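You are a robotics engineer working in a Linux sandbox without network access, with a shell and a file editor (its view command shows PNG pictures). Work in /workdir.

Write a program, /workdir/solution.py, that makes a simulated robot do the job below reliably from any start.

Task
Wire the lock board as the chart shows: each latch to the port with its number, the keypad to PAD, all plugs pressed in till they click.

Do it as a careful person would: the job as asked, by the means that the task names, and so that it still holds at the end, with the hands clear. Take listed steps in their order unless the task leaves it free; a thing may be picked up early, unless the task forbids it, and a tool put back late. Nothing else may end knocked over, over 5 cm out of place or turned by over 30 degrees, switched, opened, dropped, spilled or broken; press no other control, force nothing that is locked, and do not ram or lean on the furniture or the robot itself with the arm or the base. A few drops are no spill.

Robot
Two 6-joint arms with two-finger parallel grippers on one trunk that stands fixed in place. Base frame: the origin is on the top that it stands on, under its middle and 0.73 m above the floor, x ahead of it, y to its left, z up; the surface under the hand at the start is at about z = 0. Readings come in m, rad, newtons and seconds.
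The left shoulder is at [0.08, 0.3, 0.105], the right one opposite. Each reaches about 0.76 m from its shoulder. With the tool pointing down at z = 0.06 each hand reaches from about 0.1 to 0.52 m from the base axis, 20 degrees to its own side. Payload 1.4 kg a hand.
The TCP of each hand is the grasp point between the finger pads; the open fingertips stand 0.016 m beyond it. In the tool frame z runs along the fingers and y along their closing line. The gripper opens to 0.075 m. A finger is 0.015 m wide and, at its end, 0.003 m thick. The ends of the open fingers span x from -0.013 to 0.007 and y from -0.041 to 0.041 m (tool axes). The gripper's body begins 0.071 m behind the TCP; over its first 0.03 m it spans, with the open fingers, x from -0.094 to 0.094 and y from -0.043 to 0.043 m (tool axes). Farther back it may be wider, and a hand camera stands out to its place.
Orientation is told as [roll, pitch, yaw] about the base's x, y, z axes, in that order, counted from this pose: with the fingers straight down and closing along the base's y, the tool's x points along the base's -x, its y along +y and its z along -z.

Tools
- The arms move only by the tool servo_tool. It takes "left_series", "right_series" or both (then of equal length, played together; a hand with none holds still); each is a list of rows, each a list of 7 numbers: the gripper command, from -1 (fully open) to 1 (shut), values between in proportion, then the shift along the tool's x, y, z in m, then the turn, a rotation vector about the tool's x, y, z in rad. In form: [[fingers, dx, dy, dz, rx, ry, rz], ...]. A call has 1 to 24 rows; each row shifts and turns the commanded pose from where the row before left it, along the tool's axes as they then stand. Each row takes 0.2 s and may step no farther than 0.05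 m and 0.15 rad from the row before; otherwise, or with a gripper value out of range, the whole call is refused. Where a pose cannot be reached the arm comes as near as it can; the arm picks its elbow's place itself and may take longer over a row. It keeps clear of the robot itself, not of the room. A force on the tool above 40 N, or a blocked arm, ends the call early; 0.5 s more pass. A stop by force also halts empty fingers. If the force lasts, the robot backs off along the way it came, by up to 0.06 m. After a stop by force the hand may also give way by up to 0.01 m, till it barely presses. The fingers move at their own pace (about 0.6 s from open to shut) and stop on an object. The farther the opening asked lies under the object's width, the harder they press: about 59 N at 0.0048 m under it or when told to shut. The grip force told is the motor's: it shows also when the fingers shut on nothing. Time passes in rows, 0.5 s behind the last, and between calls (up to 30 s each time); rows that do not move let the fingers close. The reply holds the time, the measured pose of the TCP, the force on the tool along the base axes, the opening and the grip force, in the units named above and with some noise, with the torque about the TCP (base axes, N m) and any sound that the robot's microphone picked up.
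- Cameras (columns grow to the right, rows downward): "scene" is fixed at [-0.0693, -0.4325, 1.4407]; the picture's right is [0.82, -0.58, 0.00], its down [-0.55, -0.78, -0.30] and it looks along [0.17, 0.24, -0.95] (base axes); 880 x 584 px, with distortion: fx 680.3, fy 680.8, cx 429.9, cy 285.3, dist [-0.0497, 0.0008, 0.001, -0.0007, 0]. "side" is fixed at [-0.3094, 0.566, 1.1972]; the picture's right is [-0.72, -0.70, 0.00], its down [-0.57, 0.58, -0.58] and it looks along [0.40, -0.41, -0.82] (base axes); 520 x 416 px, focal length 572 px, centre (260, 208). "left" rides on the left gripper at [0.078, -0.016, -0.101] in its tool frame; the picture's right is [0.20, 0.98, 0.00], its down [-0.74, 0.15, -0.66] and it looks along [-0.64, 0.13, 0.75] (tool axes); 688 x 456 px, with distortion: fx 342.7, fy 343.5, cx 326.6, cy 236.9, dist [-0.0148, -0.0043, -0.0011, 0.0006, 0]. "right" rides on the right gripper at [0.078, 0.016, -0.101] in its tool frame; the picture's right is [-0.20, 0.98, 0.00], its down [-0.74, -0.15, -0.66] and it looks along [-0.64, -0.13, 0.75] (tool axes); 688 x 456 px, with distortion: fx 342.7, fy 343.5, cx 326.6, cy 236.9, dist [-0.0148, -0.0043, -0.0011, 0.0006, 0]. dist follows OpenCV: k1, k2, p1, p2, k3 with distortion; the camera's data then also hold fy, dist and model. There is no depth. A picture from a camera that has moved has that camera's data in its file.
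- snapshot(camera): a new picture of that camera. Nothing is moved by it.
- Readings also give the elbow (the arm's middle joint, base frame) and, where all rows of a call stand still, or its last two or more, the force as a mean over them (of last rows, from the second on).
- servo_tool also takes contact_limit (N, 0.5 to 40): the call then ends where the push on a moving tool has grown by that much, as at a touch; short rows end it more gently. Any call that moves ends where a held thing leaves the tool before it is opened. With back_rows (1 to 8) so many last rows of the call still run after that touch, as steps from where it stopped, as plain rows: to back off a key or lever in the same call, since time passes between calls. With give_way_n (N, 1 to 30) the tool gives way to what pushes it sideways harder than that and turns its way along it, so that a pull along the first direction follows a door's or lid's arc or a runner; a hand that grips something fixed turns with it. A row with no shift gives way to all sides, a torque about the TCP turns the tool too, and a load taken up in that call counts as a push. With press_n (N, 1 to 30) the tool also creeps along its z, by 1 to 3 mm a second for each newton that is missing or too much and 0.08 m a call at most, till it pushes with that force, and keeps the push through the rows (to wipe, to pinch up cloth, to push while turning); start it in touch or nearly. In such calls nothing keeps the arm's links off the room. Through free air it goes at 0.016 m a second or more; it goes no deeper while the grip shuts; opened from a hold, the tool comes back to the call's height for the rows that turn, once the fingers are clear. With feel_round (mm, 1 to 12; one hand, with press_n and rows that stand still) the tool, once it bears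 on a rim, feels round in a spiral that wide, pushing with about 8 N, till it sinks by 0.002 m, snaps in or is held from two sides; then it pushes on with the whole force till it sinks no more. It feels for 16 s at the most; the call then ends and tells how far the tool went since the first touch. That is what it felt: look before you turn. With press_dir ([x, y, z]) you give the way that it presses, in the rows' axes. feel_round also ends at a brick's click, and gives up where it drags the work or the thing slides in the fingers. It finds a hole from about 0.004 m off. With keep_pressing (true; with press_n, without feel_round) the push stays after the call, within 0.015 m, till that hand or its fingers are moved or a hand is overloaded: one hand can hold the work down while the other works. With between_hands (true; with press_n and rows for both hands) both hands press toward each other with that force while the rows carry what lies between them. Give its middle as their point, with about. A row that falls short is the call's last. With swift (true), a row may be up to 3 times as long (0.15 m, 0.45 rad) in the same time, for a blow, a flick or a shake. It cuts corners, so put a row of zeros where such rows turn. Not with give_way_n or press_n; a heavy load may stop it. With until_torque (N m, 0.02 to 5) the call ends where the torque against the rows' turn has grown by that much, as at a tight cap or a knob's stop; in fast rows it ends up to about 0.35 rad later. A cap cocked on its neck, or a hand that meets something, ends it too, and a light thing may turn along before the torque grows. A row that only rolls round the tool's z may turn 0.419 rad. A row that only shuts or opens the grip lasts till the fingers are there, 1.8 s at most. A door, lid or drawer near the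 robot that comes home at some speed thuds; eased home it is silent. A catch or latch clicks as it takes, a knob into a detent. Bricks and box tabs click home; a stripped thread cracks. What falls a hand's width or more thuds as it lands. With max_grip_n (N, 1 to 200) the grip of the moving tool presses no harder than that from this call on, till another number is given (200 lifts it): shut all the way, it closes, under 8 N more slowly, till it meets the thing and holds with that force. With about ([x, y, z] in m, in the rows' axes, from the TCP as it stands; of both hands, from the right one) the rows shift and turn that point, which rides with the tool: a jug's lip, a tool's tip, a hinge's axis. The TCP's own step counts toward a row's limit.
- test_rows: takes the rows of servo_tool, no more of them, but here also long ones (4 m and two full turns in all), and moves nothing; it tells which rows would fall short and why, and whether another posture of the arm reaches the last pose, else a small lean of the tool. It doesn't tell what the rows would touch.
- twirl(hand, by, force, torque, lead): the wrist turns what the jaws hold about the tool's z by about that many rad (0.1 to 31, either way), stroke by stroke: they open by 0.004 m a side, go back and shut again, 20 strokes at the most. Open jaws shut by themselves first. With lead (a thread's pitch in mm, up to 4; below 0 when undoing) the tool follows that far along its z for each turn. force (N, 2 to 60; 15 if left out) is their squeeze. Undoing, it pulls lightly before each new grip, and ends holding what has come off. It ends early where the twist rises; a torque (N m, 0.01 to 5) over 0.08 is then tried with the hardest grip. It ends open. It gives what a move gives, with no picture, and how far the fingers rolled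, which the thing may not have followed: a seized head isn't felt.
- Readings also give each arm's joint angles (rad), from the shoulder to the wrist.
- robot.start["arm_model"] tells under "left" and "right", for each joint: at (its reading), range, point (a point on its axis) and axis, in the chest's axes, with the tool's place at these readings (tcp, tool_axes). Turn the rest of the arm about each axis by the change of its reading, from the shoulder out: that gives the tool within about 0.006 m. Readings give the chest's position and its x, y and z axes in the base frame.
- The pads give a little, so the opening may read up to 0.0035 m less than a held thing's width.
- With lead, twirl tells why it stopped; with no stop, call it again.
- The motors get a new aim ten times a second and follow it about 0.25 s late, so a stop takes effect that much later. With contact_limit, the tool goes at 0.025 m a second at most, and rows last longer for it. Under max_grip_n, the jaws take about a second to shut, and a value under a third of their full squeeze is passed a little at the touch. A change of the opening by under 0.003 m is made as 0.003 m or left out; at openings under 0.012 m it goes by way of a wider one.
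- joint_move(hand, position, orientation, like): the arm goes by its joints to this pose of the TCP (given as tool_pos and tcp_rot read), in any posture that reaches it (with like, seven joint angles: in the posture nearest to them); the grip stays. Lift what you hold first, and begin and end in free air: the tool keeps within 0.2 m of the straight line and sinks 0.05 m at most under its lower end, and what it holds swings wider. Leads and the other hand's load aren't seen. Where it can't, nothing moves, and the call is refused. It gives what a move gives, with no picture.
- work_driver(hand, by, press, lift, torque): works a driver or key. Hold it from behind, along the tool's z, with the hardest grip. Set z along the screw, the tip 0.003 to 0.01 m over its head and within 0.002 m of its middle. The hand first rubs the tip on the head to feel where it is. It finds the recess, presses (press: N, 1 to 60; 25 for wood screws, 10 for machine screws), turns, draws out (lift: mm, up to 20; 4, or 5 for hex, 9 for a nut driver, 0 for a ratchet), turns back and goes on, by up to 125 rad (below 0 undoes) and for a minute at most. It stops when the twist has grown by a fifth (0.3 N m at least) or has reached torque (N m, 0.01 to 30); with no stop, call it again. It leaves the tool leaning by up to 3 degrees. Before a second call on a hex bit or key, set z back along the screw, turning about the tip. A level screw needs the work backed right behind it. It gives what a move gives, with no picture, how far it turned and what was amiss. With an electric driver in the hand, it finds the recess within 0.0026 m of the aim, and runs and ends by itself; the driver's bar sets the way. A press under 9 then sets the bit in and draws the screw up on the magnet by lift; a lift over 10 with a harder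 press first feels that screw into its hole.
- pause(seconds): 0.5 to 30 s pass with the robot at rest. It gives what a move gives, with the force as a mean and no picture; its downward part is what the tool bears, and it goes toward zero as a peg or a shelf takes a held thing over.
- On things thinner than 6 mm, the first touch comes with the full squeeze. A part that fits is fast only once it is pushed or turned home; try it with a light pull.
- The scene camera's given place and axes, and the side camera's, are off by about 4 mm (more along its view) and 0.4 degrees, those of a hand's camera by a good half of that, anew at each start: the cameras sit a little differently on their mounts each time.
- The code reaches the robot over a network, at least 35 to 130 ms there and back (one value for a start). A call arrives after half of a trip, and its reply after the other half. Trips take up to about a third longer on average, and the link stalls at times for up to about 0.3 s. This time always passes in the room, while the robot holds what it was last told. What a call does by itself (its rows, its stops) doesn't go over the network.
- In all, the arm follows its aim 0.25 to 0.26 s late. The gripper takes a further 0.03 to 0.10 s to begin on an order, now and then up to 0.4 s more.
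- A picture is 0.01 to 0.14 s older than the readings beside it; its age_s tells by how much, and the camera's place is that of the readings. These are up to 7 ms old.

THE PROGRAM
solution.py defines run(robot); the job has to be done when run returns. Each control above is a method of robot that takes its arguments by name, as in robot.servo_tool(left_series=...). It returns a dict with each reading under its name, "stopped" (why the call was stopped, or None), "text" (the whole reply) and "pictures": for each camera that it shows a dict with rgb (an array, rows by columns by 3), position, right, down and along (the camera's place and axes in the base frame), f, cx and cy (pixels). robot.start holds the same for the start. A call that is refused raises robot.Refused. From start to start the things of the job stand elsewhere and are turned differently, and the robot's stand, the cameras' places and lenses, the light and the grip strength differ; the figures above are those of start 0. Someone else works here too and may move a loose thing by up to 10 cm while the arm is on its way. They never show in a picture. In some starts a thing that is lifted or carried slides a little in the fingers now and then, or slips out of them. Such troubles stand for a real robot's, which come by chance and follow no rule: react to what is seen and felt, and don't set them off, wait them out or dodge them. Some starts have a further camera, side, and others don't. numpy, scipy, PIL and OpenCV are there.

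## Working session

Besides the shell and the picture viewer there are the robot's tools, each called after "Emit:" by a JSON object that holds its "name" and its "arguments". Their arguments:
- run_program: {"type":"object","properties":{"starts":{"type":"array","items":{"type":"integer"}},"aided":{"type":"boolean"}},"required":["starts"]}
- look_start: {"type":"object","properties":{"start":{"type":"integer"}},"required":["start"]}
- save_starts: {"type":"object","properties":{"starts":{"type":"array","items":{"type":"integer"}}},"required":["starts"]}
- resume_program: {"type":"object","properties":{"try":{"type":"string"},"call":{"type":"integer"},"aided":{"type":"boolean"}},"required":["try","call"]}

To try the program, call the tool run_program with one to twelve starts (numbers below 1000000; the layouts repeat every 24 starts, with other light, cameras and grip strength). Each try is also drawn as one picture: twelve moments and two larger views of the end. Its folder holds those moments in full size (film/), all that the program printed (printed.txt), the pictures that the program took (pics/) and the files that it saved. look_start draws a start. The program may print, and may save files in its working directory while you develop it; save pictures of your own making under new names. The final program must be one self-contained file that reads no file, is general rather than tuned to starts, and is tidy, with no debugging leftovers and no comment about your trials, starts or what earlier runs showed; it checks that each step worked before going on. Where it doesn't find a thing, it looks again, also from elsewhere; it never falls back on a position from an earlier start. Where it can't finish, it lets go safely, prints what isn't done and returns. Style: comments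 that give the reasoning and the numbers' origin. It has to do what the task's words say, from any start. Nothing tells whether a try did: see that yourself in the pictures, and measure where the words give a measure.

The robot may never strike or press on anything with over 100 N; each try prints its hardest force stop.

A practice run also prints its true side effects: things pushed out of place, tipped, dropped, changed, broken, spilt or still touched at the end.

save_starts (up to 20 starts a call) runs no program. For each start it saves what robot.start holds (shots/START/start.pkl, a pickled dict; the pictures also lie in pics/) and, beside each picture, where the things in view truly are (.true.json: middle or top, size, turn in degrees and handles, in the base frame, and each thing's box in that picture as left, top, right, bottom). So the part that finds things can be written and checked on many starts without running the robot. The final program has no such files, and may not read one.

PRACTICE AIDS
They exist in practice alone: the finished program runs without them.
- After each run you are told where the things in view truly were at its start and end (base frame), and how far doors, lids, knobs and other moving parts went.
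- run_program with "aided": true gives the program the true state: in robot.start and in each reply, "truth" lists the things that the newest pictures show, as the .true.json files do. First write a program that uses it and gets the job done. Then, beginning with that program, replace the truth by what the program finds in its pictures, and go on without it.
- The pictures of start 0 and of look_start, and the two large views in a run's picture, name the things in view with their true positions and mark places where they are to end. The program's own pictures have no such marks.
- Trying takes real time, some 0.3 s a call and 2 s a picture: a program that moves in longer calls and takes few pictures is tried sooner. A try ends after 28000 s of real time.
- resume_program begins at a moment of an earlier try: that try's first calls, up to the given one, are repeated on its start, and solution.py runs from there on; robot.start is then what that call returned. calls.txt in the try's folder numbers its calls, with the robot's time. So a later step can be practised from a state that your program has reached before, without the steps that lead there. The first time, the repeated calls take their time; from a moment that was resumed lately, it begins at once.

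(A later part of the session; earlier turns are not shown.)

```bash
cd /workdir; wc -l src/*.py; cat src/70_job.py
```

```text
   154 src/10_base.py
   292 src/20_plate.py
   299 src/30_plug.py
    70 src/33_cord.py
    60 src/35_fingers.py
   258 src/40_arm.py
   259 src/50_room.py
   201 src/60_plan.py
   701 src/70_job.py
    10 src/90_run.py
  2304 total
# ---------------------------------------------------------------------------
# The job
# ---------------------------------------------------------------------------

HIGH, LOW = 0.16, 0.10          # the TCP's height on its way: over the cords, or with a lead that is tied
ACROSS = 0.135                  # and with a plug to the board: the wired cords arch up to 0.085 m
SURE = 0.6                      # the share of a plug's outline that has to agree; a cord reaches 0.57
HARD = 16                       # the cost from which a way to a socket is better avoided; 9 is usual
TRIES, PRESSES = 20, 3          # for each socket: to get a plug in, and to press a raised one down
RAISED = 0.0012                 # the least rise that a look tells from none; it is good to 0.4 mm
LIGHT_GRIP = 1.5                # N: holds a plug, yet lets 2 to 4 N at its nose turn it


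def among(place, places):
    return any(norm(place - other) < 0.015 for other in places)


def around(*places):
    return np.vstack([place + ring(0.035, 0)[::2] for place in places])


class Job:
    def __init__(self, robot):
        self.robot = robot
        self.arms = {hand: Arm(robot, hand) for hand in SIDE}
        self.room = None
        self.active = None          # the arm that is away from its rest
        self.spots = []             # where the scene camera sees red or blue that no hand has looked at
        self.spares = []            # the other loose plugs, as they lay when the last plug was taken
        self.tried = []             # the places of the plugs gone for since the last click
        self.way_out = None         # the pose at which to put the plug in the hand down, should a step fail
        self.sighted = set()        # the hands that have found themselves by the plate
        self.tries = dict.fromkeys(SOCKETS, 0)
        self.laid_out = set()       # the sockets for which a free end has been laid out
        self.raised = {}            # by socket, how far plugs were last seen to stand over their homes
        self.presses = dict.fromkeys(SOCKETS, 0)

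    # -- getting about

    def prepare(self):
        """Find the plate, the chart and the leads. The arms hide one part at the start and another at rest."""
        pictures = self.robot.start["pictures"]
        views = [View(pictures["scene"])]
        match = search_plate(views[0])
        if match[0] < PLATE_MATCH and "side" in pictures:
            match = max(match, search_plate(View(pictures["side"])), key=first)
        self.room = Room(match[1], self.arms)
        for arm in sorted(self.arms.values(), key=lambda arm: -self.room.route(arm, self.room.rest(arm), HIGH)[1]):
            self.park(arm)
        views.append(self.overview())
        match = max(match, search_plate(views[1]), key=first)
        for y, arm in itertools.product((0.2, 0.0), self.arms.values()):
            if match[0] < PLATE_MATCH:
                _, pose, _ = self.room.viewpoint(arm, around(np.array([0.35, y * SIDE[arm.hand], 0.0])))
                self.travel(arm, pose, HIGH)
                match = max(match, search_plate(arm.picture()), key=first)
                self.park(arm)
        if match[0] < PLATE_MATCH:
            raise Setback("the lock board is not in sight")
        self.room.plate = match[1]
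        self.room.chart = find_chart(views, self.room.plate)
        self.spots = [spot for view in views for spot in self.spots_in(view)]

    def overview(self):
        return View(self.robot.snapshot(camera="scene")["pictures"]["scene"])

    def spots_in(self, view):
        """Kind and place of whatever is red or blue and as thick as a plug, 4 to 14 pixels from afar."""
        spots = []
        for kind in SHAPE:
            depth = cv2.distanceTransform((view.colour(kind) > 0).astype(np.uint8), cv2.DIST_L2, 5)
            rows, cols = np.nonzero((depth >= cv2.dilate(depth, np.ones((5, 5)))) & (depth > 1.9) & (depth < 7))
            if len(rows):
                rays = view.rays(np.c_[cols, rows])
                places = view.t + rays * (0.007 - view.t[2]) / rays[:, 2:]
                spots += [(kind, place) for place in places if self.room.on_bench(place)]
        return spots

    def travel(self, arm, pose, height):
        goal = arm.joints_for(*pose)
        arm.check_reach([goal])
        self.go(arm, goal, height)
        # 35 mm short means a pull of 10 N, as by a cord that has caught on something.
        if norm(arm.pose[0] - pose[0]) > 0.035:
            raise Setback(f"something holds the {arm.hand} hand back")

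    def go(self, arm, goal, height):
        joints, gap = self.room.route(arm, goal, height)
        if gap < 0:
            # No lean clears that line, so go by way of the rest, where the arm is drawn in.
            between = self.room.rest(arm)
            between[0] = arm.q[0]
            arm.through(self.room.route(arm, between, height)[0])
            joints, _ = self.room.route(arm, goal, height)
        arm.through(joints)

    def park(self, arm):
        arm.open_to(FULL_OPENING)
        self.go(arm, self.room.rest(arm), HIGH)

    def use(self, arm):
        """Only one arm is out at a time. Before its first work it finds itself by the plate."""
        if arm is not self.active:
            self.rest()
            self.active = arm
            arm.rebase()                        # a stop of either arm resets the commands of both
        earlier = []
        while arm.hand not in self.sighted:
            _, pose, ray = self.room.viewpoint(arm, around(self.room.plate.point(-20, 50 * SIDE[arm.hand])), earlier)
            if pose is None or len(earlier) > 4:
                raise Setback(f"the {arm.hand} hand does not see the plate")
            earlier.append(ray)
            self.travel(arm, pose, HIGH)
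            if arm.sight_plate(arm.picture(), self.room.plate):
                self.sighted.add(arm.hand)

    def look(self, arm):
        view = arm.picture()
        arm.sight_plate(view, self.room.plate)
        return view

    # -- finding plugs

    def look_at(self, points, earlier, steep=1.0):
        """A picture of those points by the hand that gets there best, from a new side."""
        options = [(*self.room.viewpoint(arm, points, earlier, steep), arm) for arm in self.arms.values()]
        _, pose, ray, arm = min(options, key=lambda option: option[0] + 1.5 * (option[3] is not self.active))
        if pose is None:
            return None
        planned_blind = arm.hand not in self.sighted
        self.use(arm)
        if planned_blind:
            return self.look_at(points, earlier, steep)
        earlier.append(ray)
        arm.open_to(FULL_OPENING)
        self.travel(arm, pose, HIGH)
        return self.look(arm)

    def loose_in(self, view, kind, centre, radius, height=0.012):
        """The plugs near `centre` that are in no socket."""
        def wanted(place):
            return norm(place - centre) < radius and all(
                off_ray(view.t, place, other.place) > 0.009 for other in self.room.seated.values() if other.kind == kind)

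        return [plug for plug in plugs_in(view, kind, wanted, self.room.ground_at, height)
                if plug.quality > SURE and -0.015 < plug.place[2] < 0.1 and self.room.on_bench(plug.place)
                and not self.room.seems_seated(plug)]

    def remember(self, view, kind, centre, radius):
        """Bring the list of loose plugs up to date for the part of the bench that the view shows well."""
        def shown(place):
            return (norm(place - centre) < radius and norm(place - view.t) < 0.42
                    and view.shows(place + 0.02 * CORNERS * [1, 1, 0]).all())

        def better(new):
            """A partly hidden plug may seem to stand on end; then an earlier, clearer fit counts."""
            same = [old for old in self.room.loose if old.kind == kind and off_ray(view.t, new.place, old.place) < 0.01]
            return new if new.flat else copy.copy(max([new, *same], key=lambda plug: plug.quality))

        found = [better(new) for new in self.loose_in(view, kind, centre, radius)]
        self.room.loose = [old for old in self.room.loose if old.kind != kind or not shown(old.place)
                           and all(norm(old.place - new.place) > 0.025 for new in found)] + found
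        self.spots = [(colour, place) for colour, place in self.spots if colour != kind or not shown(place)]

    def best_of(self, plugs, socket):
        """Cost, Planner and Grasp: the cheapest way to get one of the plugs into the socket."""
        plate, best = self.room.plate, (np.inf, None, None)
        hole = plate.point(*SOCKETS[socket])
        for plug in sorted(plugs, key=lambda plug: norm(plug.place - hole)):
            # A plug that is left behind near the chart tends to be dragged against it.
            mate = mate_of(plug, plugs)
            left = max(plate.local(mate.place)[0] - 75, 0) if mate else 0
            # One that shows badly lies under a cord, or is itself no more than a knot of cords.
            doubt = 15 * max(0.8 - plug.quality, 0) + 4 * sum(norm(plug.place - place) < 0.025 for place in self.tried)
            for arm in self.arms.values():
                planner = Planner(self.room, arm, plug.kind, socket, plug.place)
                extra = (12 * norm(plug.place - hole) + 0.06 * left + doubt + planner.snag(plug.place)
                         + 0.5 * (arm is not self.active))
                cost, grasp = planner.grasp(plug, best[0] - extra)
                best = min(best, (cost + extra, planner, grasp), key=first)
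        return best

    def find_spare(self, kind, socket):
        """Planner and Grasp for the best plug of an unused lead."""
        plate, hole = self.room.plate, self.room.plate.point(*SOCKETS[socket])
        side = np.sign(SOCKETS[socket][1])
        beside = [plate.point(x, s * y, -11) for s in (side, -side) for y in (290, 460) for x in (-200, 0)]
        earlier = []
        for search in range(2 + len(beside)):
            if search == 1:
                self.rest()
                self.spots = self.spots_in(self.overview())
            while True:
                spots = [place for colour, place in self.spots
                         if colour == kind and (search > 0 or plate.local(place)[1] * side > 0)]
                if not spots:
                    break
                near = min(spots, key=lambda place: norm(place - hole))
                group = [place for place in spots if norm(place - near) < 0.2]
                target = (np.min(group, 0) + np.max(group, 0)) / 2
                view = self.look_at(np.array(group), [])
                self.spots = [spot for spot in self.spots if spot[1] is not near]
                if view:
                    self.remember(view, kind, target, 0.3)
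            view = self.look_at(around(beside[search - 2]), earlier) if search > 1 else None
            if view:
                self.remember(view, kind, beside[search - 2], 0.3)
            best = self.best_of([plug for plug in self.room.loose if plug.kind == kind], socket)
            # The longer the search, the poorer a way will do.
            if best[0] < HARD + 4 * (search + 1):
                return best[1:]
        raise Setback(f"no {kind} lead is in reach for {socket}")

    def follow_cord(self, anchor):
        """The free plug on the cord of a seated one; None unless that is sure, as all red leads look alike."""
        def near(place):
            return norm(place - anchor.place) < 0.34

        room, kind, stale = self.room, anchor.kind, list(self.room.loose)
        spares = [plug for plug in self.spares if plug.kind == kind and near(plug.place)]
        paired = [plug.place for plug in spares if mate_of(plug, self.spares)]
        begun = sum((a in room.seated) != (b in room.seated) for colour, a, b in WIRING if colour == kind)
        # The free end lies toward where it was let down or came from, and mostly within 0.19 m.
        back = (anchor.source - anchor.place) * [1, 1, 0]
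        likely = anchor.place * [1, 1, 0] + back * 0.19 / max(norm(back), 0.19)
        points = around(anchor.place, anchor.place + 0.04 * UP + 0.06 * anchor.trail, likely)
        views, earlier, verdicts = [], [], []
        for looks in range(6):
            view = self.look_at(points, earlier)
            if view:
                views = views[-2:] + [view]
                self.remember(view, kind, anchor.place, 0.36)
            if len(views) < 2:
                continue
            # Unused leads lie where they lay, or were moved whole. Rivals are the plugs that may pass
            # for the end all the same: unused ones that are gone from their places, and other free ends.
            plugs = [plug for plug in room.loose if plug.kind == kind and near(plug.place)]
            ends = [plug for plug in plugs
                    if not among(plug.place, [old.place for old in spares]) and not mate_of(plug, plugs)]
            rivals = begun - 1 + sum(not among(place, [plug.place for plug in plugs]) for place in paired)
            unseen = [plug.place for plug in plugs if plug in stale]
            unseen += [place for colour, place in self.spots if colour == kind and near(place)]
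            # The right end mostly misfits by 0.3 to 1. Where cords cross, so may a wrong one; and
            # where much of the cord is hidden, the trace fails.
            cord, misfits = trace_cord(views, room.plate, anchor, ends)
            fitting = [end for end, misfit in zip(ends, misfits) if misfit < 1.2]
            if len(ends) == 1 and not rivals and ends[0] not in stale:
                if fitting or not unseen or norm(ends[0].place - likely) < 0.09:
                    return ends[0]
            if len(fitting) == 1:
                # With others about, looks from several sides have to agree.
                verdicts.append(fitting[0].place)
                if sum(among(place, verdicts[-1:]) for place in verdicts) >= (3 if len(ends) <= rivals else 2):
                    return fitting[0]
            if fitting or ends and looks % 2:
                points = around(anchor.place, *[end.place for end in ends], *([] if fitting else unseen))
            else:
                points = around(anchor.place, *cord[13::12] * [1, 1, 0])
        return None

    def track(self, view, plug):
        """The same plug in a new picture."""
        if plug in self.room.seated.values():
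            return plug
        others = [other.place for other in self.room.loose if other is not plug]
        seen = [either_side(view, refine_plug(view, plug.kind, plug.pose, plug.flat, plug.ground))]
        if seen[0].quality < 0.78:
            seen += [new for new in self.loose_in(view, plug.kind, plug.place, 0.06, plug.place[2] - plug.ground)
< truncated lines 281-432 >
...ld, facing, hole, aside):
        """Stand the plug beside the socket, then on it, each time corrected by the last miss.

        Gives the plug as held once its tip has sunk into the socket's mouth, else None.
        """
        pose = upright_pose(held, facing, hole + aside)
        landing, above = arm.joints_for(*pose), arm.joints_for(*shifted(pose, 0.014 * UP))
        arm.check_reach([landing, above])
        descent = landing - above
        arm.land(landing, descent, held.tip)
        if "snap" in arm.heard:
            return held
        # The joints' play accounts for a miss of 7 mm at most; beyond that a cord holds the hand back.
        if norm((arm.at(held.tip) - hole - aside)[:2]) > 0.012:
            return None
        held, aim = self.gauged(arm, held), hole
        # What is left in doubt is mostly the distance from the camera, so the search runs that way.
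        search = iter([(-2.5, 0), (2.5, 0), (0, 2.2), (0, -2.2), (-4.5, 0), (4.5, 0)] * 2)
        for attempt in range(9):
            goal = arm.joints_for(*upright_pose(held, facing, np.r_[aim[:2], arm.at(held.tip)[2]]))
            arm.check_reach([goal])
            landing = landing + goal - arm.q
            arm.land(landing, descent, held.tip)
            self.look(arm)
            tip = arm.at(held.tip)
            if "snap" in arm.heard or tip[2] < TOP - 0.0009 and norm((tip - hole)[:2]) < 0.006:
                return held
            if norm((tip - aim)[:2]) < 0.0013:
                aim = hole + rot_z(facing)[:, :2] @ next(search) / 1000
        return None

    def push(self, arm, held, facing, hole):
        """Push the plug home in steps of force; tells whether it has clicked."""
        shape = SHAPE[held.kind]
        home = upright_pose(held, facing, hole - (shape.tip - shape.half[2]) * UP)
        # A plug snaps in at 15 to 22 N; from about 27 N on it slides in the fingers.
        for force in (18, 26):
            # The jolt of the click may set off the stop at 40 N, which does no harm.
            with contextlib.suppress(Setback):
                arm.bear([home], held.tip, -force * UP, 6)
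            if "snap" in arm.heard:
                break
        arm.relax()
        return "snap" in arm.heard

    def sweep(self, arm, held, facing, hole):
        """If a red cord lies across the socket, shove it off with the held plug's nose."""
        view = self.look(arm)
        disc = np.array([[x, y, 2] for x in range(-9, 10) for y in range(-9, 10) if np.hypot(x, y) <= 9]) / 1000
        cord = disc[view.sample(view.colour("red"), (hole + disc)[None])[0] > 0] * [1, 1, 0]
        # A 3 mm cord covers a fifth of that disc if it crosses its middle, and a tenth near its rim.
        if len(cord) > len(disc) / 10:
            along = np.linalg.svd(cord - cord.mean(0))[2][0]
            across = np.cross(UP, along) * np.copysign(1, np.cross(UP, along) @ cord.mean(0))
            # The nose keeps 8 mm beside the socket's middle, so as not to drop into it.
            start = upright_pose(held, facing, hole + 0.008 * along - 0.009 * across)
            arm.move(shifted(start, 0.012 * UP), start, step=0.008)
            arm.bear([start, shifted(start, 0.029 * across)], held.tip, 4 * across - 2.5 * UP, 4)
            arm.move(shifted(arm.pose, 0.02 * UP))

    def insert(self, arm, socket, held, facing):
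        hole = self.room.plate.point(*SOCKETS[socket])
        # The flat to touch lies clear of the socket: beside a round one, along a blue one, off the keys.
        aside = 0.009 * heading(facing + np.pi / 2) if held.kind == "red" else 0.014 * self.room.plate.R[:, 0]
        for attempt, side in enumerate((1, -1, 1)):
            self.travel(arm, upright_pose(held, facing, hole + side * aside + 0.03 * UP), ACROSS)
            held = self.see_held(arm, held)
            if not np.radians(-15) < held.angle < np.radians(50):
                raise Setback("the plug has turned in the fingers")
            if attempt or self.presses[socket]:
                self.sweep(arm, held, facing, hole)
            arm.heard = arm.heard.replace("snap", "")
            entered = self.enter(arm, held, facing, hole, side * aside)
            if entered and self.push(arm, entered, facing, hole):
                return
            # Straight up, and high enough for the cord to slip off a plug that it may have caught.
            arm.move(shifted(arm.pose, 0.02 * UP), step=0.005)
            arm.through([self.room.raised(arm, 0.115)])
        raise Setback(f"the plug does not click into {socket}")

    def release(self, arm):
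        arm.open_to(RELEASE_OPENING)
        for _ in range(3):
            arm.wait(2, max_grip_n=200)
            if arm.opening > 0.022:
                break
        self.way_out = None
        arm.move(shifted(arm.pose, 0.02 * UP), backed(shifted(arm.pose, 0.02 * UP), 0.025), step=0.015)
        # A cord may be looped round the fingers. It slips off as they rise, but not once they are wide open.
        arm.through([self.room.raised(arm, HIGH - 0.02)])

    def end_cost(self, kind, place, hole, socket):
        """The cost to expect of bringing a free end into `socket` that is let down at `place` from `hole`.

        The plug falls over to the left or right of the cord's line, by about 45 degrees and 25 mm.
        """
        way = np.arctan2(*(place - hole)[1::-1])
        falls = [lying(*(place + side * 0.025 * heading(way + np.pi / 2))[:2], way + side * np.pi / 4, place[2] + 0.007)
                 for side in (1, -1)]
        return np.mean([min(self.best_of([Plug(kind, pose)], socket)[0], 20) for pose in falls])

    def laying(self, planner, socket):
        """A good place to let the free end down for `socket`, and the joint angles that do so; or None."""
        (places, clear), hole, options = self.room.open_ground(), planner.hole, []
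        start, goal = hole + 0.013 * UP, self.room.plate.point(*SOCKETS[socket], 13)
        far = np.linalg.norm((places - hole)[:, :2], axis=1)
        # The plug comes down about 35 mm from the aim. A cord that gets caught on its way pulls plugs out.
        detours = np.mean([[self.room.detour(start, by, goal) for by in around(place)] for place in places], 1)
        worth = np.where((far > 0.11) & (far < 0.19), np.minimum(clear, 0.06) - detours / 2, -1)
        for _ in range(8):
            k = worth.argmax()
            # The lead hangs 0.27 m long: it passes over the other cords from 0.39 m and lies down from 0.25 m.
            joints = self.room.hanging(planner.arm, places[k], (0.39, 0.32, 0.25))
            if joints:
                cost = self.end_cost(planner.kind, places[k], hole, socket) - 150 * worth[k]
                options.append((cost, places[k], joints))
            worth[np.linalg.norm(places - places[k], axis=1) < 0.05] = -1
        return min(options, key=first)[1:] if options else None

    def lay_out(self, tied):
        """For a free end out of sight or reach: pull the lead out of `tied`, and begin it anew."""
        _, socket, other = next(lead for lead in WIRING if tied in lead)
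        _, planner, grasp = self.best_of([self.room.seated[tied]], socket)
        laying = planner and self.laying(planner, other)
        if not laying:
            raise Setback(f"the lead in {tied} can't be laid out")
        self.seat(planner, socket, self.pick(planner, grasp), LOW, laying)

    def connect(self, kind, socket, other):
        """Put a plug into the socket: the free end of the lead in the socket `other`, or else a new lead's."""
        if other in self.room.seated:
            end = self.follow_cord(self.room.seated[other]) if self.tries[socket] % 4 else None
            cost, planner, grasp = self.best_of([end] if end else [], socket)
            # A grasp that barely fits is worth the risk only once the lead has been laid out.
            if cost > (2 * HARD if socket in self.laid_out else HARD):
                self.laid_out.add(socket)
                self.room.loose = [plug for plug in self.room.loose if plug is not end]
                self.lay_out(other)
            else:
                self.seat(planner, socket, self.pick(planner, grasp), LOW)
        else:
            planner, grasp = self.find_spare(kind, socket)
            self.seat(planner, socket, self.pick(planner, grasp), HIGH, self.laying(planner, other))

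    def seat(self, planner, socket, held, height, laying=None):
        """Turn the held plug upright, lay the lead out if that is asked for, and push the plug home."""
        arm, kind = planner.arm, planner.kind
        planner.obstacles = self.room.obstacles(arm)
        for _ in range(3):
            _, turn = planner.way(held)
            if turn:
                held, height = self.turn(planner, turn, height), LOW
        if laying:
            planner.source, joints = laying
        _, facing = planner.insertion(held)
        if facing is None:
            raise Setback("the plug can't be pushed in as it is held")
        if laying:
            self.go(arm, joints[0], 0.39)
            arm.wait(8)                         # till the lead stops swinging
            arm.ramp(joints[1:], [4, 4])
        self.insert(arm, socket, held, facing)
        seated = Plug(kind, (tool_axes(facing), planner.hole + SHAPE[kind].half[2] * UP))
        seated.trail, seated.source = -heading(facing), planner.source
        self.room.seated[socket], self.room.failed, self.tried, self.way_out = seated, [], [], None
        self.release(arm)

    # -- the work as a whole

    def inspect(self):
        """Look at the seated plugs: strike off those that five looks do not find, and note the raised ones."""
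        for arm in self.arms.values():
            arm.heard = ""
        seated, sights = self.room.seated, {socket: [] for socket in self.room.seated}

        def unsure(socket):
            return sum(weight for _, weight in sights[socket]) < 6      # that is 0.4 mm

        self.raised = {}
        for socket in list(seated):
            earlier = []
            while unsure(socket) and len(earlier) < (3 if sights[socket] else 5):
                near = [plug.place for other, plug in seated.items() if unsure(other)
                        and norm(plug.place - seated[socket].place) < (0.01 if earlier else 0.13)]
                # A rise shows best from the side, but from very low other plugs and cords get in the way.
                view = self.look_at(around(*near), earlier, 0.7)
                if view is None:
                    raise Setback(f"no hand can look at {socket}")
                for other, plug in seated.items():
                    sights[other] += filter(None, [rise_of(view, plug)])
            if not sights[socket]:
                print("The plug has come out of", socket)
                del seated[socket]
        for socket in seated:
            # The guess before any sight is that the plug is home, give or take 1.5 mm.
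            rises, weights = np.array([(0.0, 0.45), *sights[socket]]).T
            if rises @ weights > RAISED * weights.sum():
                self.raised[socket] = rises @ weights / weights.sum()

    def press_home(self, socket):
        """A pull of 9 N at its cord draws a plug up by as much as 4 mm without a sound; 12 N bring it back."""
        _, planner, grasp = self.best_of([self.room.seated[socket]], socket)
        if planner is None:
            raise Setback(f"no hand can take the plug in {socket}")
        if self.presses[socket] > 1 and self.raised[socket] > 0.0016:
            # A plug that a press has not brought down stands on a cord, which holds it up by 2 mm or more.
            self.seat(planner, socket, self.pick(planner, grasp), LOW)
            return
        grasp, pose = self.approach(planner, grasp)
        self.close_on(planner.arm, shifted(pose, self.raised[socket] * UP), True)
        planner.arm.bear([pose], grasp.held.tip, -18 * UP, 6)
        planner.arm.relax()
        self.release(planner.arm)

    def rest(self):
        if self.active:
            self.park(self.active)
        self.active = None

    def put_back(self):
        """Bring a plug that the hand still holds down to the bench."""
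        arm, pose, self.way_out = self.active, self.way_out, None
        if pose:
            self.spots += [(kind, pose[0]) for kind in SHAPE]
        if pose and arm.opening > 0.005:
            arm.wait(max_grip_n=200)
            arm.through([self.room.raised(arm, LOW)])
            self.travel(arm, backed(pose, 0.055), ACROSS)
            arm.move(backed(pose, 0.02))

    def attempt(self, step, *args):
        """Do a step and tell whether it worked. If not, free the hand, so that the work can go on."""
        try:
            step(*args)
        except Exception as why:
            print("Setback:", why)
            self.recover()
            return False
        return True

    def recover(self):
        if self.active:
            self.room.failed.append(self.active.pose)
            # What was seen of the plugs by the hand may have been wrong, so they are to be seen anew.
            doubted = [plug for plug in self.room.loose if norm(plug.place - self.active.at(GRIP)) < 0.07]
            self.room.loose = [plug for plug in self.room.loose if plug not in doubted]
            self.spots += [(plug.kind, plug.place) for plug in doubted]
            for step in (self.put_back, lambda: self.release(self.active)):
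                with contextlib.suppress(Setback, self.robot.Refused):
                    step()

    def next_step(self):
        """Kind of lead, socket, and the socket for its other end; a begun lead goes first."""
        seated = self.room.seated
        for kind, a, b in sorted(WIRING, key=lambda lead: not any(end in seated for end in lead[1:])):
            for socket, other in (a, b), (b, a):
                if socket not in seated:
                    return kind, socket, other
        return None

    def work(self):
        """Wire lead after lead until a last look finds all plugs home, or a socket has had its tries."""
        inspected = False
        while True:
            step = self.next_step()
            raised = [socket for socket in self.raised if self.presses[socket] < PRESSES]
            if any("pop" in arm.heard for arm in self.arms.values()) or not step and not inspected:
                if not any(self.attempt(self.inspect) for _ in range(3)):
                    print("The plugs could not be checked by sight")
                inspected = True
            elif step and self.tries[step[1]] < TRIES:
                self.tries[step[1]] += 1
                self.attempt(self.connect, *step)
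                inspected = False
            elif raised and not step:
                for socket in raised:
                    self.presses[socket] += 1
                    self.attempt(self.press_home, socket)
                inspected = False
            else:
                break
        self.attempt(self.rest)
```

```bash
cd /workdir; cat dev/mk.py; cat dev/ed.py; cat src/90_run.py
```

```text
# usage: mk.py [limit] [checkpoint]   (debug build)    |   mk.py final
import glob,sys
a=sys.argv[1:]
files=sorted(glob.glob('/workdir/src/[0-8]*.py'))
if a and a[0]=='final':
    text="\n\n\n".join(open(f).read().strip("\n") for f in files+['/workdir/src/90_run.py'])+"\n"
else:
    text="\n\n\n".join(open(f).read().strip("\n") for f in files+['/workdir/dev/dbg.py']+a[2:])+"\n"
    text+=f"LIMIT={int(a[0]) if a else 0}\nRESUME={a[1] if len(a)>1 and a[1]!='-' else None!r}\n"
compile(text,'solution.py','exec')
open('/workdir/solution.py','w').write(text)
print(len(text.splitlines()),'lines')
def sub(path, old, new, count=1):
    p='/workdir/'+path; s=open(p).read()
    assert s.count(old)>=1, (path, old[:60])
    assert count!=1 or s.count(old)==1, ('many', path, old[:60])
    open(p,'w').write(s.replace(old,new))
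def between(path, start, end, new):
    p='/workdir/'+path; s=open(p).read()
    i=s.index(start); j=s.index(end,i) if end else len(s)
    open(p,'w').write(s[:i]+new+s[j:])
def run(robot):
    job = Job(robot)
    try:
        job.prepare()
    except Setback as why:
        print("Nothing is wired:", why)
        return
    job.work()
    missing = [socket for socket in SOCKETS if socket not in job.room.seated or socket in job.raised]
    print("Not done: no plug is home in " + ", ".join(missing) if missing else "All plugs have clicked home.")
```

```bash
cd /workdir; sed -n 275,440p src/70_job.py
```

```text
        return new

    # -- handling a plug

    def approach(self, planner, grasp):
        """Close in on a plug with a new look at each stage; gives the Grasp as revised, and its pose."""
        arm, plug = planner.arm, grasp.plug
        self.tried.append(plug.place)
        self.use(arm)
        arm.open_to(PICK_OPENINGS[0])
        self.travel(arm, backed(grasp.pose(plug), 0.055), HIGH)
        near = 0                                # how many looks were taken from just over the plug
        for looks in range(8):
            plug = self.track(self.look(arm), plug)
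            if not looks or not grasp.suits(plug):
                grasp = planner.grasp(plug, near=grasp.axes)[1] or grasp
            if not grasp.suits(plug):
                raise Setback("the plug can't be taken as it lies")
            pose = grasp.pose(plug)
            turn = norm(rot_vector(arm.pose[1].T @ pose[1]))
            off = norm((pose[1].T @ (arm.at(GRIP) - pose[0]) - GRIP)[:2]) + 0.015 * turn
            if off > (0.016 if near else 0.025) or turn > 0.6:
                arm.move(backed(arm.pose, 0.02))
                self.travel(arm, backed(pose, 0.055), LOW)
                near = 0
            elif near and off < grasp.opening / 2 - 0.0085 + 0.002 * (near - 1):
                return grasp, pose
            else:
                arm.open_to(grasp.opening)
                arm.move(*[backed(pose, by) for by in ((0.018,) if near else (0.03, 0.018))], step=0.012)
                near += 1
        raise Setback("the plug keeps moving")

    def close_on(self, arm, pose, seated):
        """Go the last way down to a plug and shut the fingers on it."""
        arm.move(backed(pose, 0.007), pose, step=0.008)
        arm.settle(pose, GRIP, 0.002, 1)
        miss = pose[0] + pose[1] @ GRIP - arm.at(GRIP)
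        if miss @ pose[1][:, 2] > 0.004:
            # A cord under the fingers holds the soft arm off, so it is pressed down with up to 5 N.
            arm.bear([pose], GRIP, min(SPRING, 5 / norm(miss)) * miss)
        # A finger that meets something fixed at full speed strikes it hard; under 8 N they shut slowly.
        # A seated plug can't slide between the pads, so the squeeze grows only while both bear on it.
        arm.open_to(0)
        for squeeze in (7, 15, 30, 45, 200) if seated else (7, 200):
            arm.wait(max_grip_n=squeeze)
            if squeeze >= 30:
                self.check_grip(arm)

    def pick(self, planner, grasp):
        """Take a plug and lift it, out of its socket if it is in one; gives it as held."""
        arm, room = planner.arm, self.room
        grasp, pose = self.approach(planner, grasp)
        seated = grasp.plug in room.seated.values()
        self.close_on(arm, pose, seated)
        mate = mate_of(grasp.plug, room.loose)
        room.loose = [other for other in room.loose if norm(other.place - arm.at(GRIP)) > 0.015 and other is not mate]
        self.spares = list(room.loose)
        if seated:
            self.pull_out(arm, grasp, pose)
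        self.way_out = room.on_open_ground(arm, pose, planner.anchor or grasp.plug) if seated else pose
        arm.through([room.raised(arm, pose[0][2] + 0.05)])
        guess = Held(planner.kind, arm.span > 0.0144, grasp.held.place, grasp.held.angle)
        return self.see_held(arm, guess, 0.006, 0.45)

    def pull_out(self, arm, grasp, pose):
        """A plug comes out of its socket at about 9 N, and is heard to."""
        for force in (10, 15):
            arm.bear([shifted(pose, 0.012 * UP)], grasp.held.tip, force * UP, 4)
            if "pop" in arm.heard:
                arm.heard = ""
                self.room.seated = {socket: plug for socket, plug in self.room.seated.items() if plug is not grasp.plug}
                return
        raise Setback("the plug does not come out")

    @staticmethod
    def check_grip(arm):
        """The body's sides measure 14 and 15 mm, or 1 mm more if askew; a cord that is caught with it adds 3."""
        if not 0.0132 < arm.span < 0.0166:
            raise Setback("the fingers hold no plug by its body")

    def look_in_hand(self, arm):
        self.check_grip(arm)
        return self.look(arm).seen_from(arm.mount)

    def glance(self, arm, guess, shift=0.003, turn=0.2):
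        """Quality and pose of the plug in the fingers. A cord that crosses it may suggest a wrong pose,
        so one far from the guess has to fit clearly better."""
        view = self.look_in_hand(arm)
        near = fit_held(view, guess, shift, turn)
        wide = fit_held(view, guess, 0.009, 0.7) if near[0] < 0.6 else near
        return wide if wide[0] > near[0] + 0.1 else near

    def see_held(self, arm, guess, *doubt):
        """The plug in the fingers. If a cord hides it, the hand rises and swivels for another look."""
        quality, held = self.glance(arm, guess, *doubt)
        if quality < 0.55:
            p, R = shifted(arm.pose, 0.025 * UP)
            arm.move((p, R))
            arm.through([max((arm.joints_for(p, rot_z(by) @ R) for by in (0.5, -0.5)), key=joint_margin)])
            quality, held = max(self.glance(arm, guess, *doubt), (quality, held), key=first)
        if quality < 0.4:
            raise Setback("the plug sits badly in the fingers")
        return held

    def turn(self, planner, turn, height):
        """Turn the plug in the fingers against a wall, step by step; gives it as then held."""
        arm = planner.arm
        self.travel(arm, shifted(turn.pose(turn.held, turn.held, RUN_UP), 0.022 * UP), height)
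        held, force, gap = self.see_held(arm, turn.held), 4.0, RUN_UP
        for steps in itertools.count():
            left = turn.sense * (held.angle - turn.angle)
            now, then = (planner.insertion(plug)[0] for plug in (held, turned(held, turn.angle)))
            if left < np.radians(6) or now <= then + turn_risk(held):
                break
            if steps == 7 or force > 10:
                self.room.failed.append(arm.pose)
                break
            aim = turned(held, held.angle - turn.sense * left / np.ceil(left / np.radians(25)))
            start, (p, R) = turn.pose(held, aim, gap), turn.pose(aim, aim)
            arm.move(shifted(start, 0.016 * UP), start, step=0.012, max_grip_n=LIGHT_GRIP)
            arm.settle(start, held.tip, 0.002, 2)
            arm.bear([turn.pose(held, aim), (p, R)], held.tip, force * turn.way)
            # By how much the hand has fallen short tells what force was lacking.
            force = max(force + SPRING * (p + R @ held.tip - arm.at(held.tip)) @ turn.way, 2.5)
            # The wall hides the plug's front, so the look is taken over it.
            clear = shifted(arm.pose, -0.003 * turn.way)
            arm.move(clear, shifted(clear, 0.018 * UP))
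            held = self.see_held(arm, turned(held, (held.angle + 2 * aim.angle) / 3), 0.004, 0.35)
            if turn.sense * (held.angle - turn.angle) > left + np.radians(10):
                gap = RUN_UP + 0.004            # it has turned backward, so it came down on top of the wall
        arm.move(shifted(arm.pose, 0.012 * UP), max_grip_n=200)
        return held

    def gauged(self, arm, held):
        """The plug that stands on the board's level, seen anew if it shows well.

        A picture tells the line of sight to it well but its distance only to 1.5 mm. Weighed
        against the arm's 0.7 mm in height, a tip that seems 1 mm too high is 1 mm farther off.
        """
        _, held = max(fit_held(self.look_in_hand(arm), held, 0.003, 0.2), (0.45, held), key=first)
        sight, down = (held.place - arm.mount[1]) / norm(held.place - arm.mount[1]), -arm.pose[1][2]
        high = np.clip(arm.at(held.tip)[2] - TOP, -0.006, 0.006)
        return held.at(held.place + high * (sight + (1 - sight @ down) * down), held.angle)

    def enter(self, arm, held, facing, hole, aside):
        """Stand the plug beside the socket, then on it, each time corrected by the last miss.

        Gives the plug as held once its tip has sunk into the socket's mouth, else None.
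        """
        pose = upright_pose(held, facing, hole + aside)
        landing, above = arm.joints_for(*pose), arm.joints_for(*shifted(pose, 0.014 * UP))
        arm.check_reach([landing, above])
        descent = landing - above
        arm.land(landing, descent, held.tip)
        if "snap" in arm.heard:
            return held
        # The joints' play accounts for a miss of 7 mm at most; beyond that a cord holds the hand back.
        if norm((arm.at(held.tip) - hole - aside)[:2]) > 0.012:
            return None
        held, aim = self.gauged(arm, held), hole
        # What is left in doubt is mostly the distance from the camera, so the search runs that way.
        search = iter([(-2.5, 0), (2.5, 0), (0, 2.2), (0, -2.2), (-4.5, 0), (4.5, 0)] * 2)
        for attempt in range(9):
            goal = arm.joints_for(*upright_pose(held, facing, np.r_[aim[:2], arm.at(held.tip)[2]]))
            arm.check_reach([goal])
```

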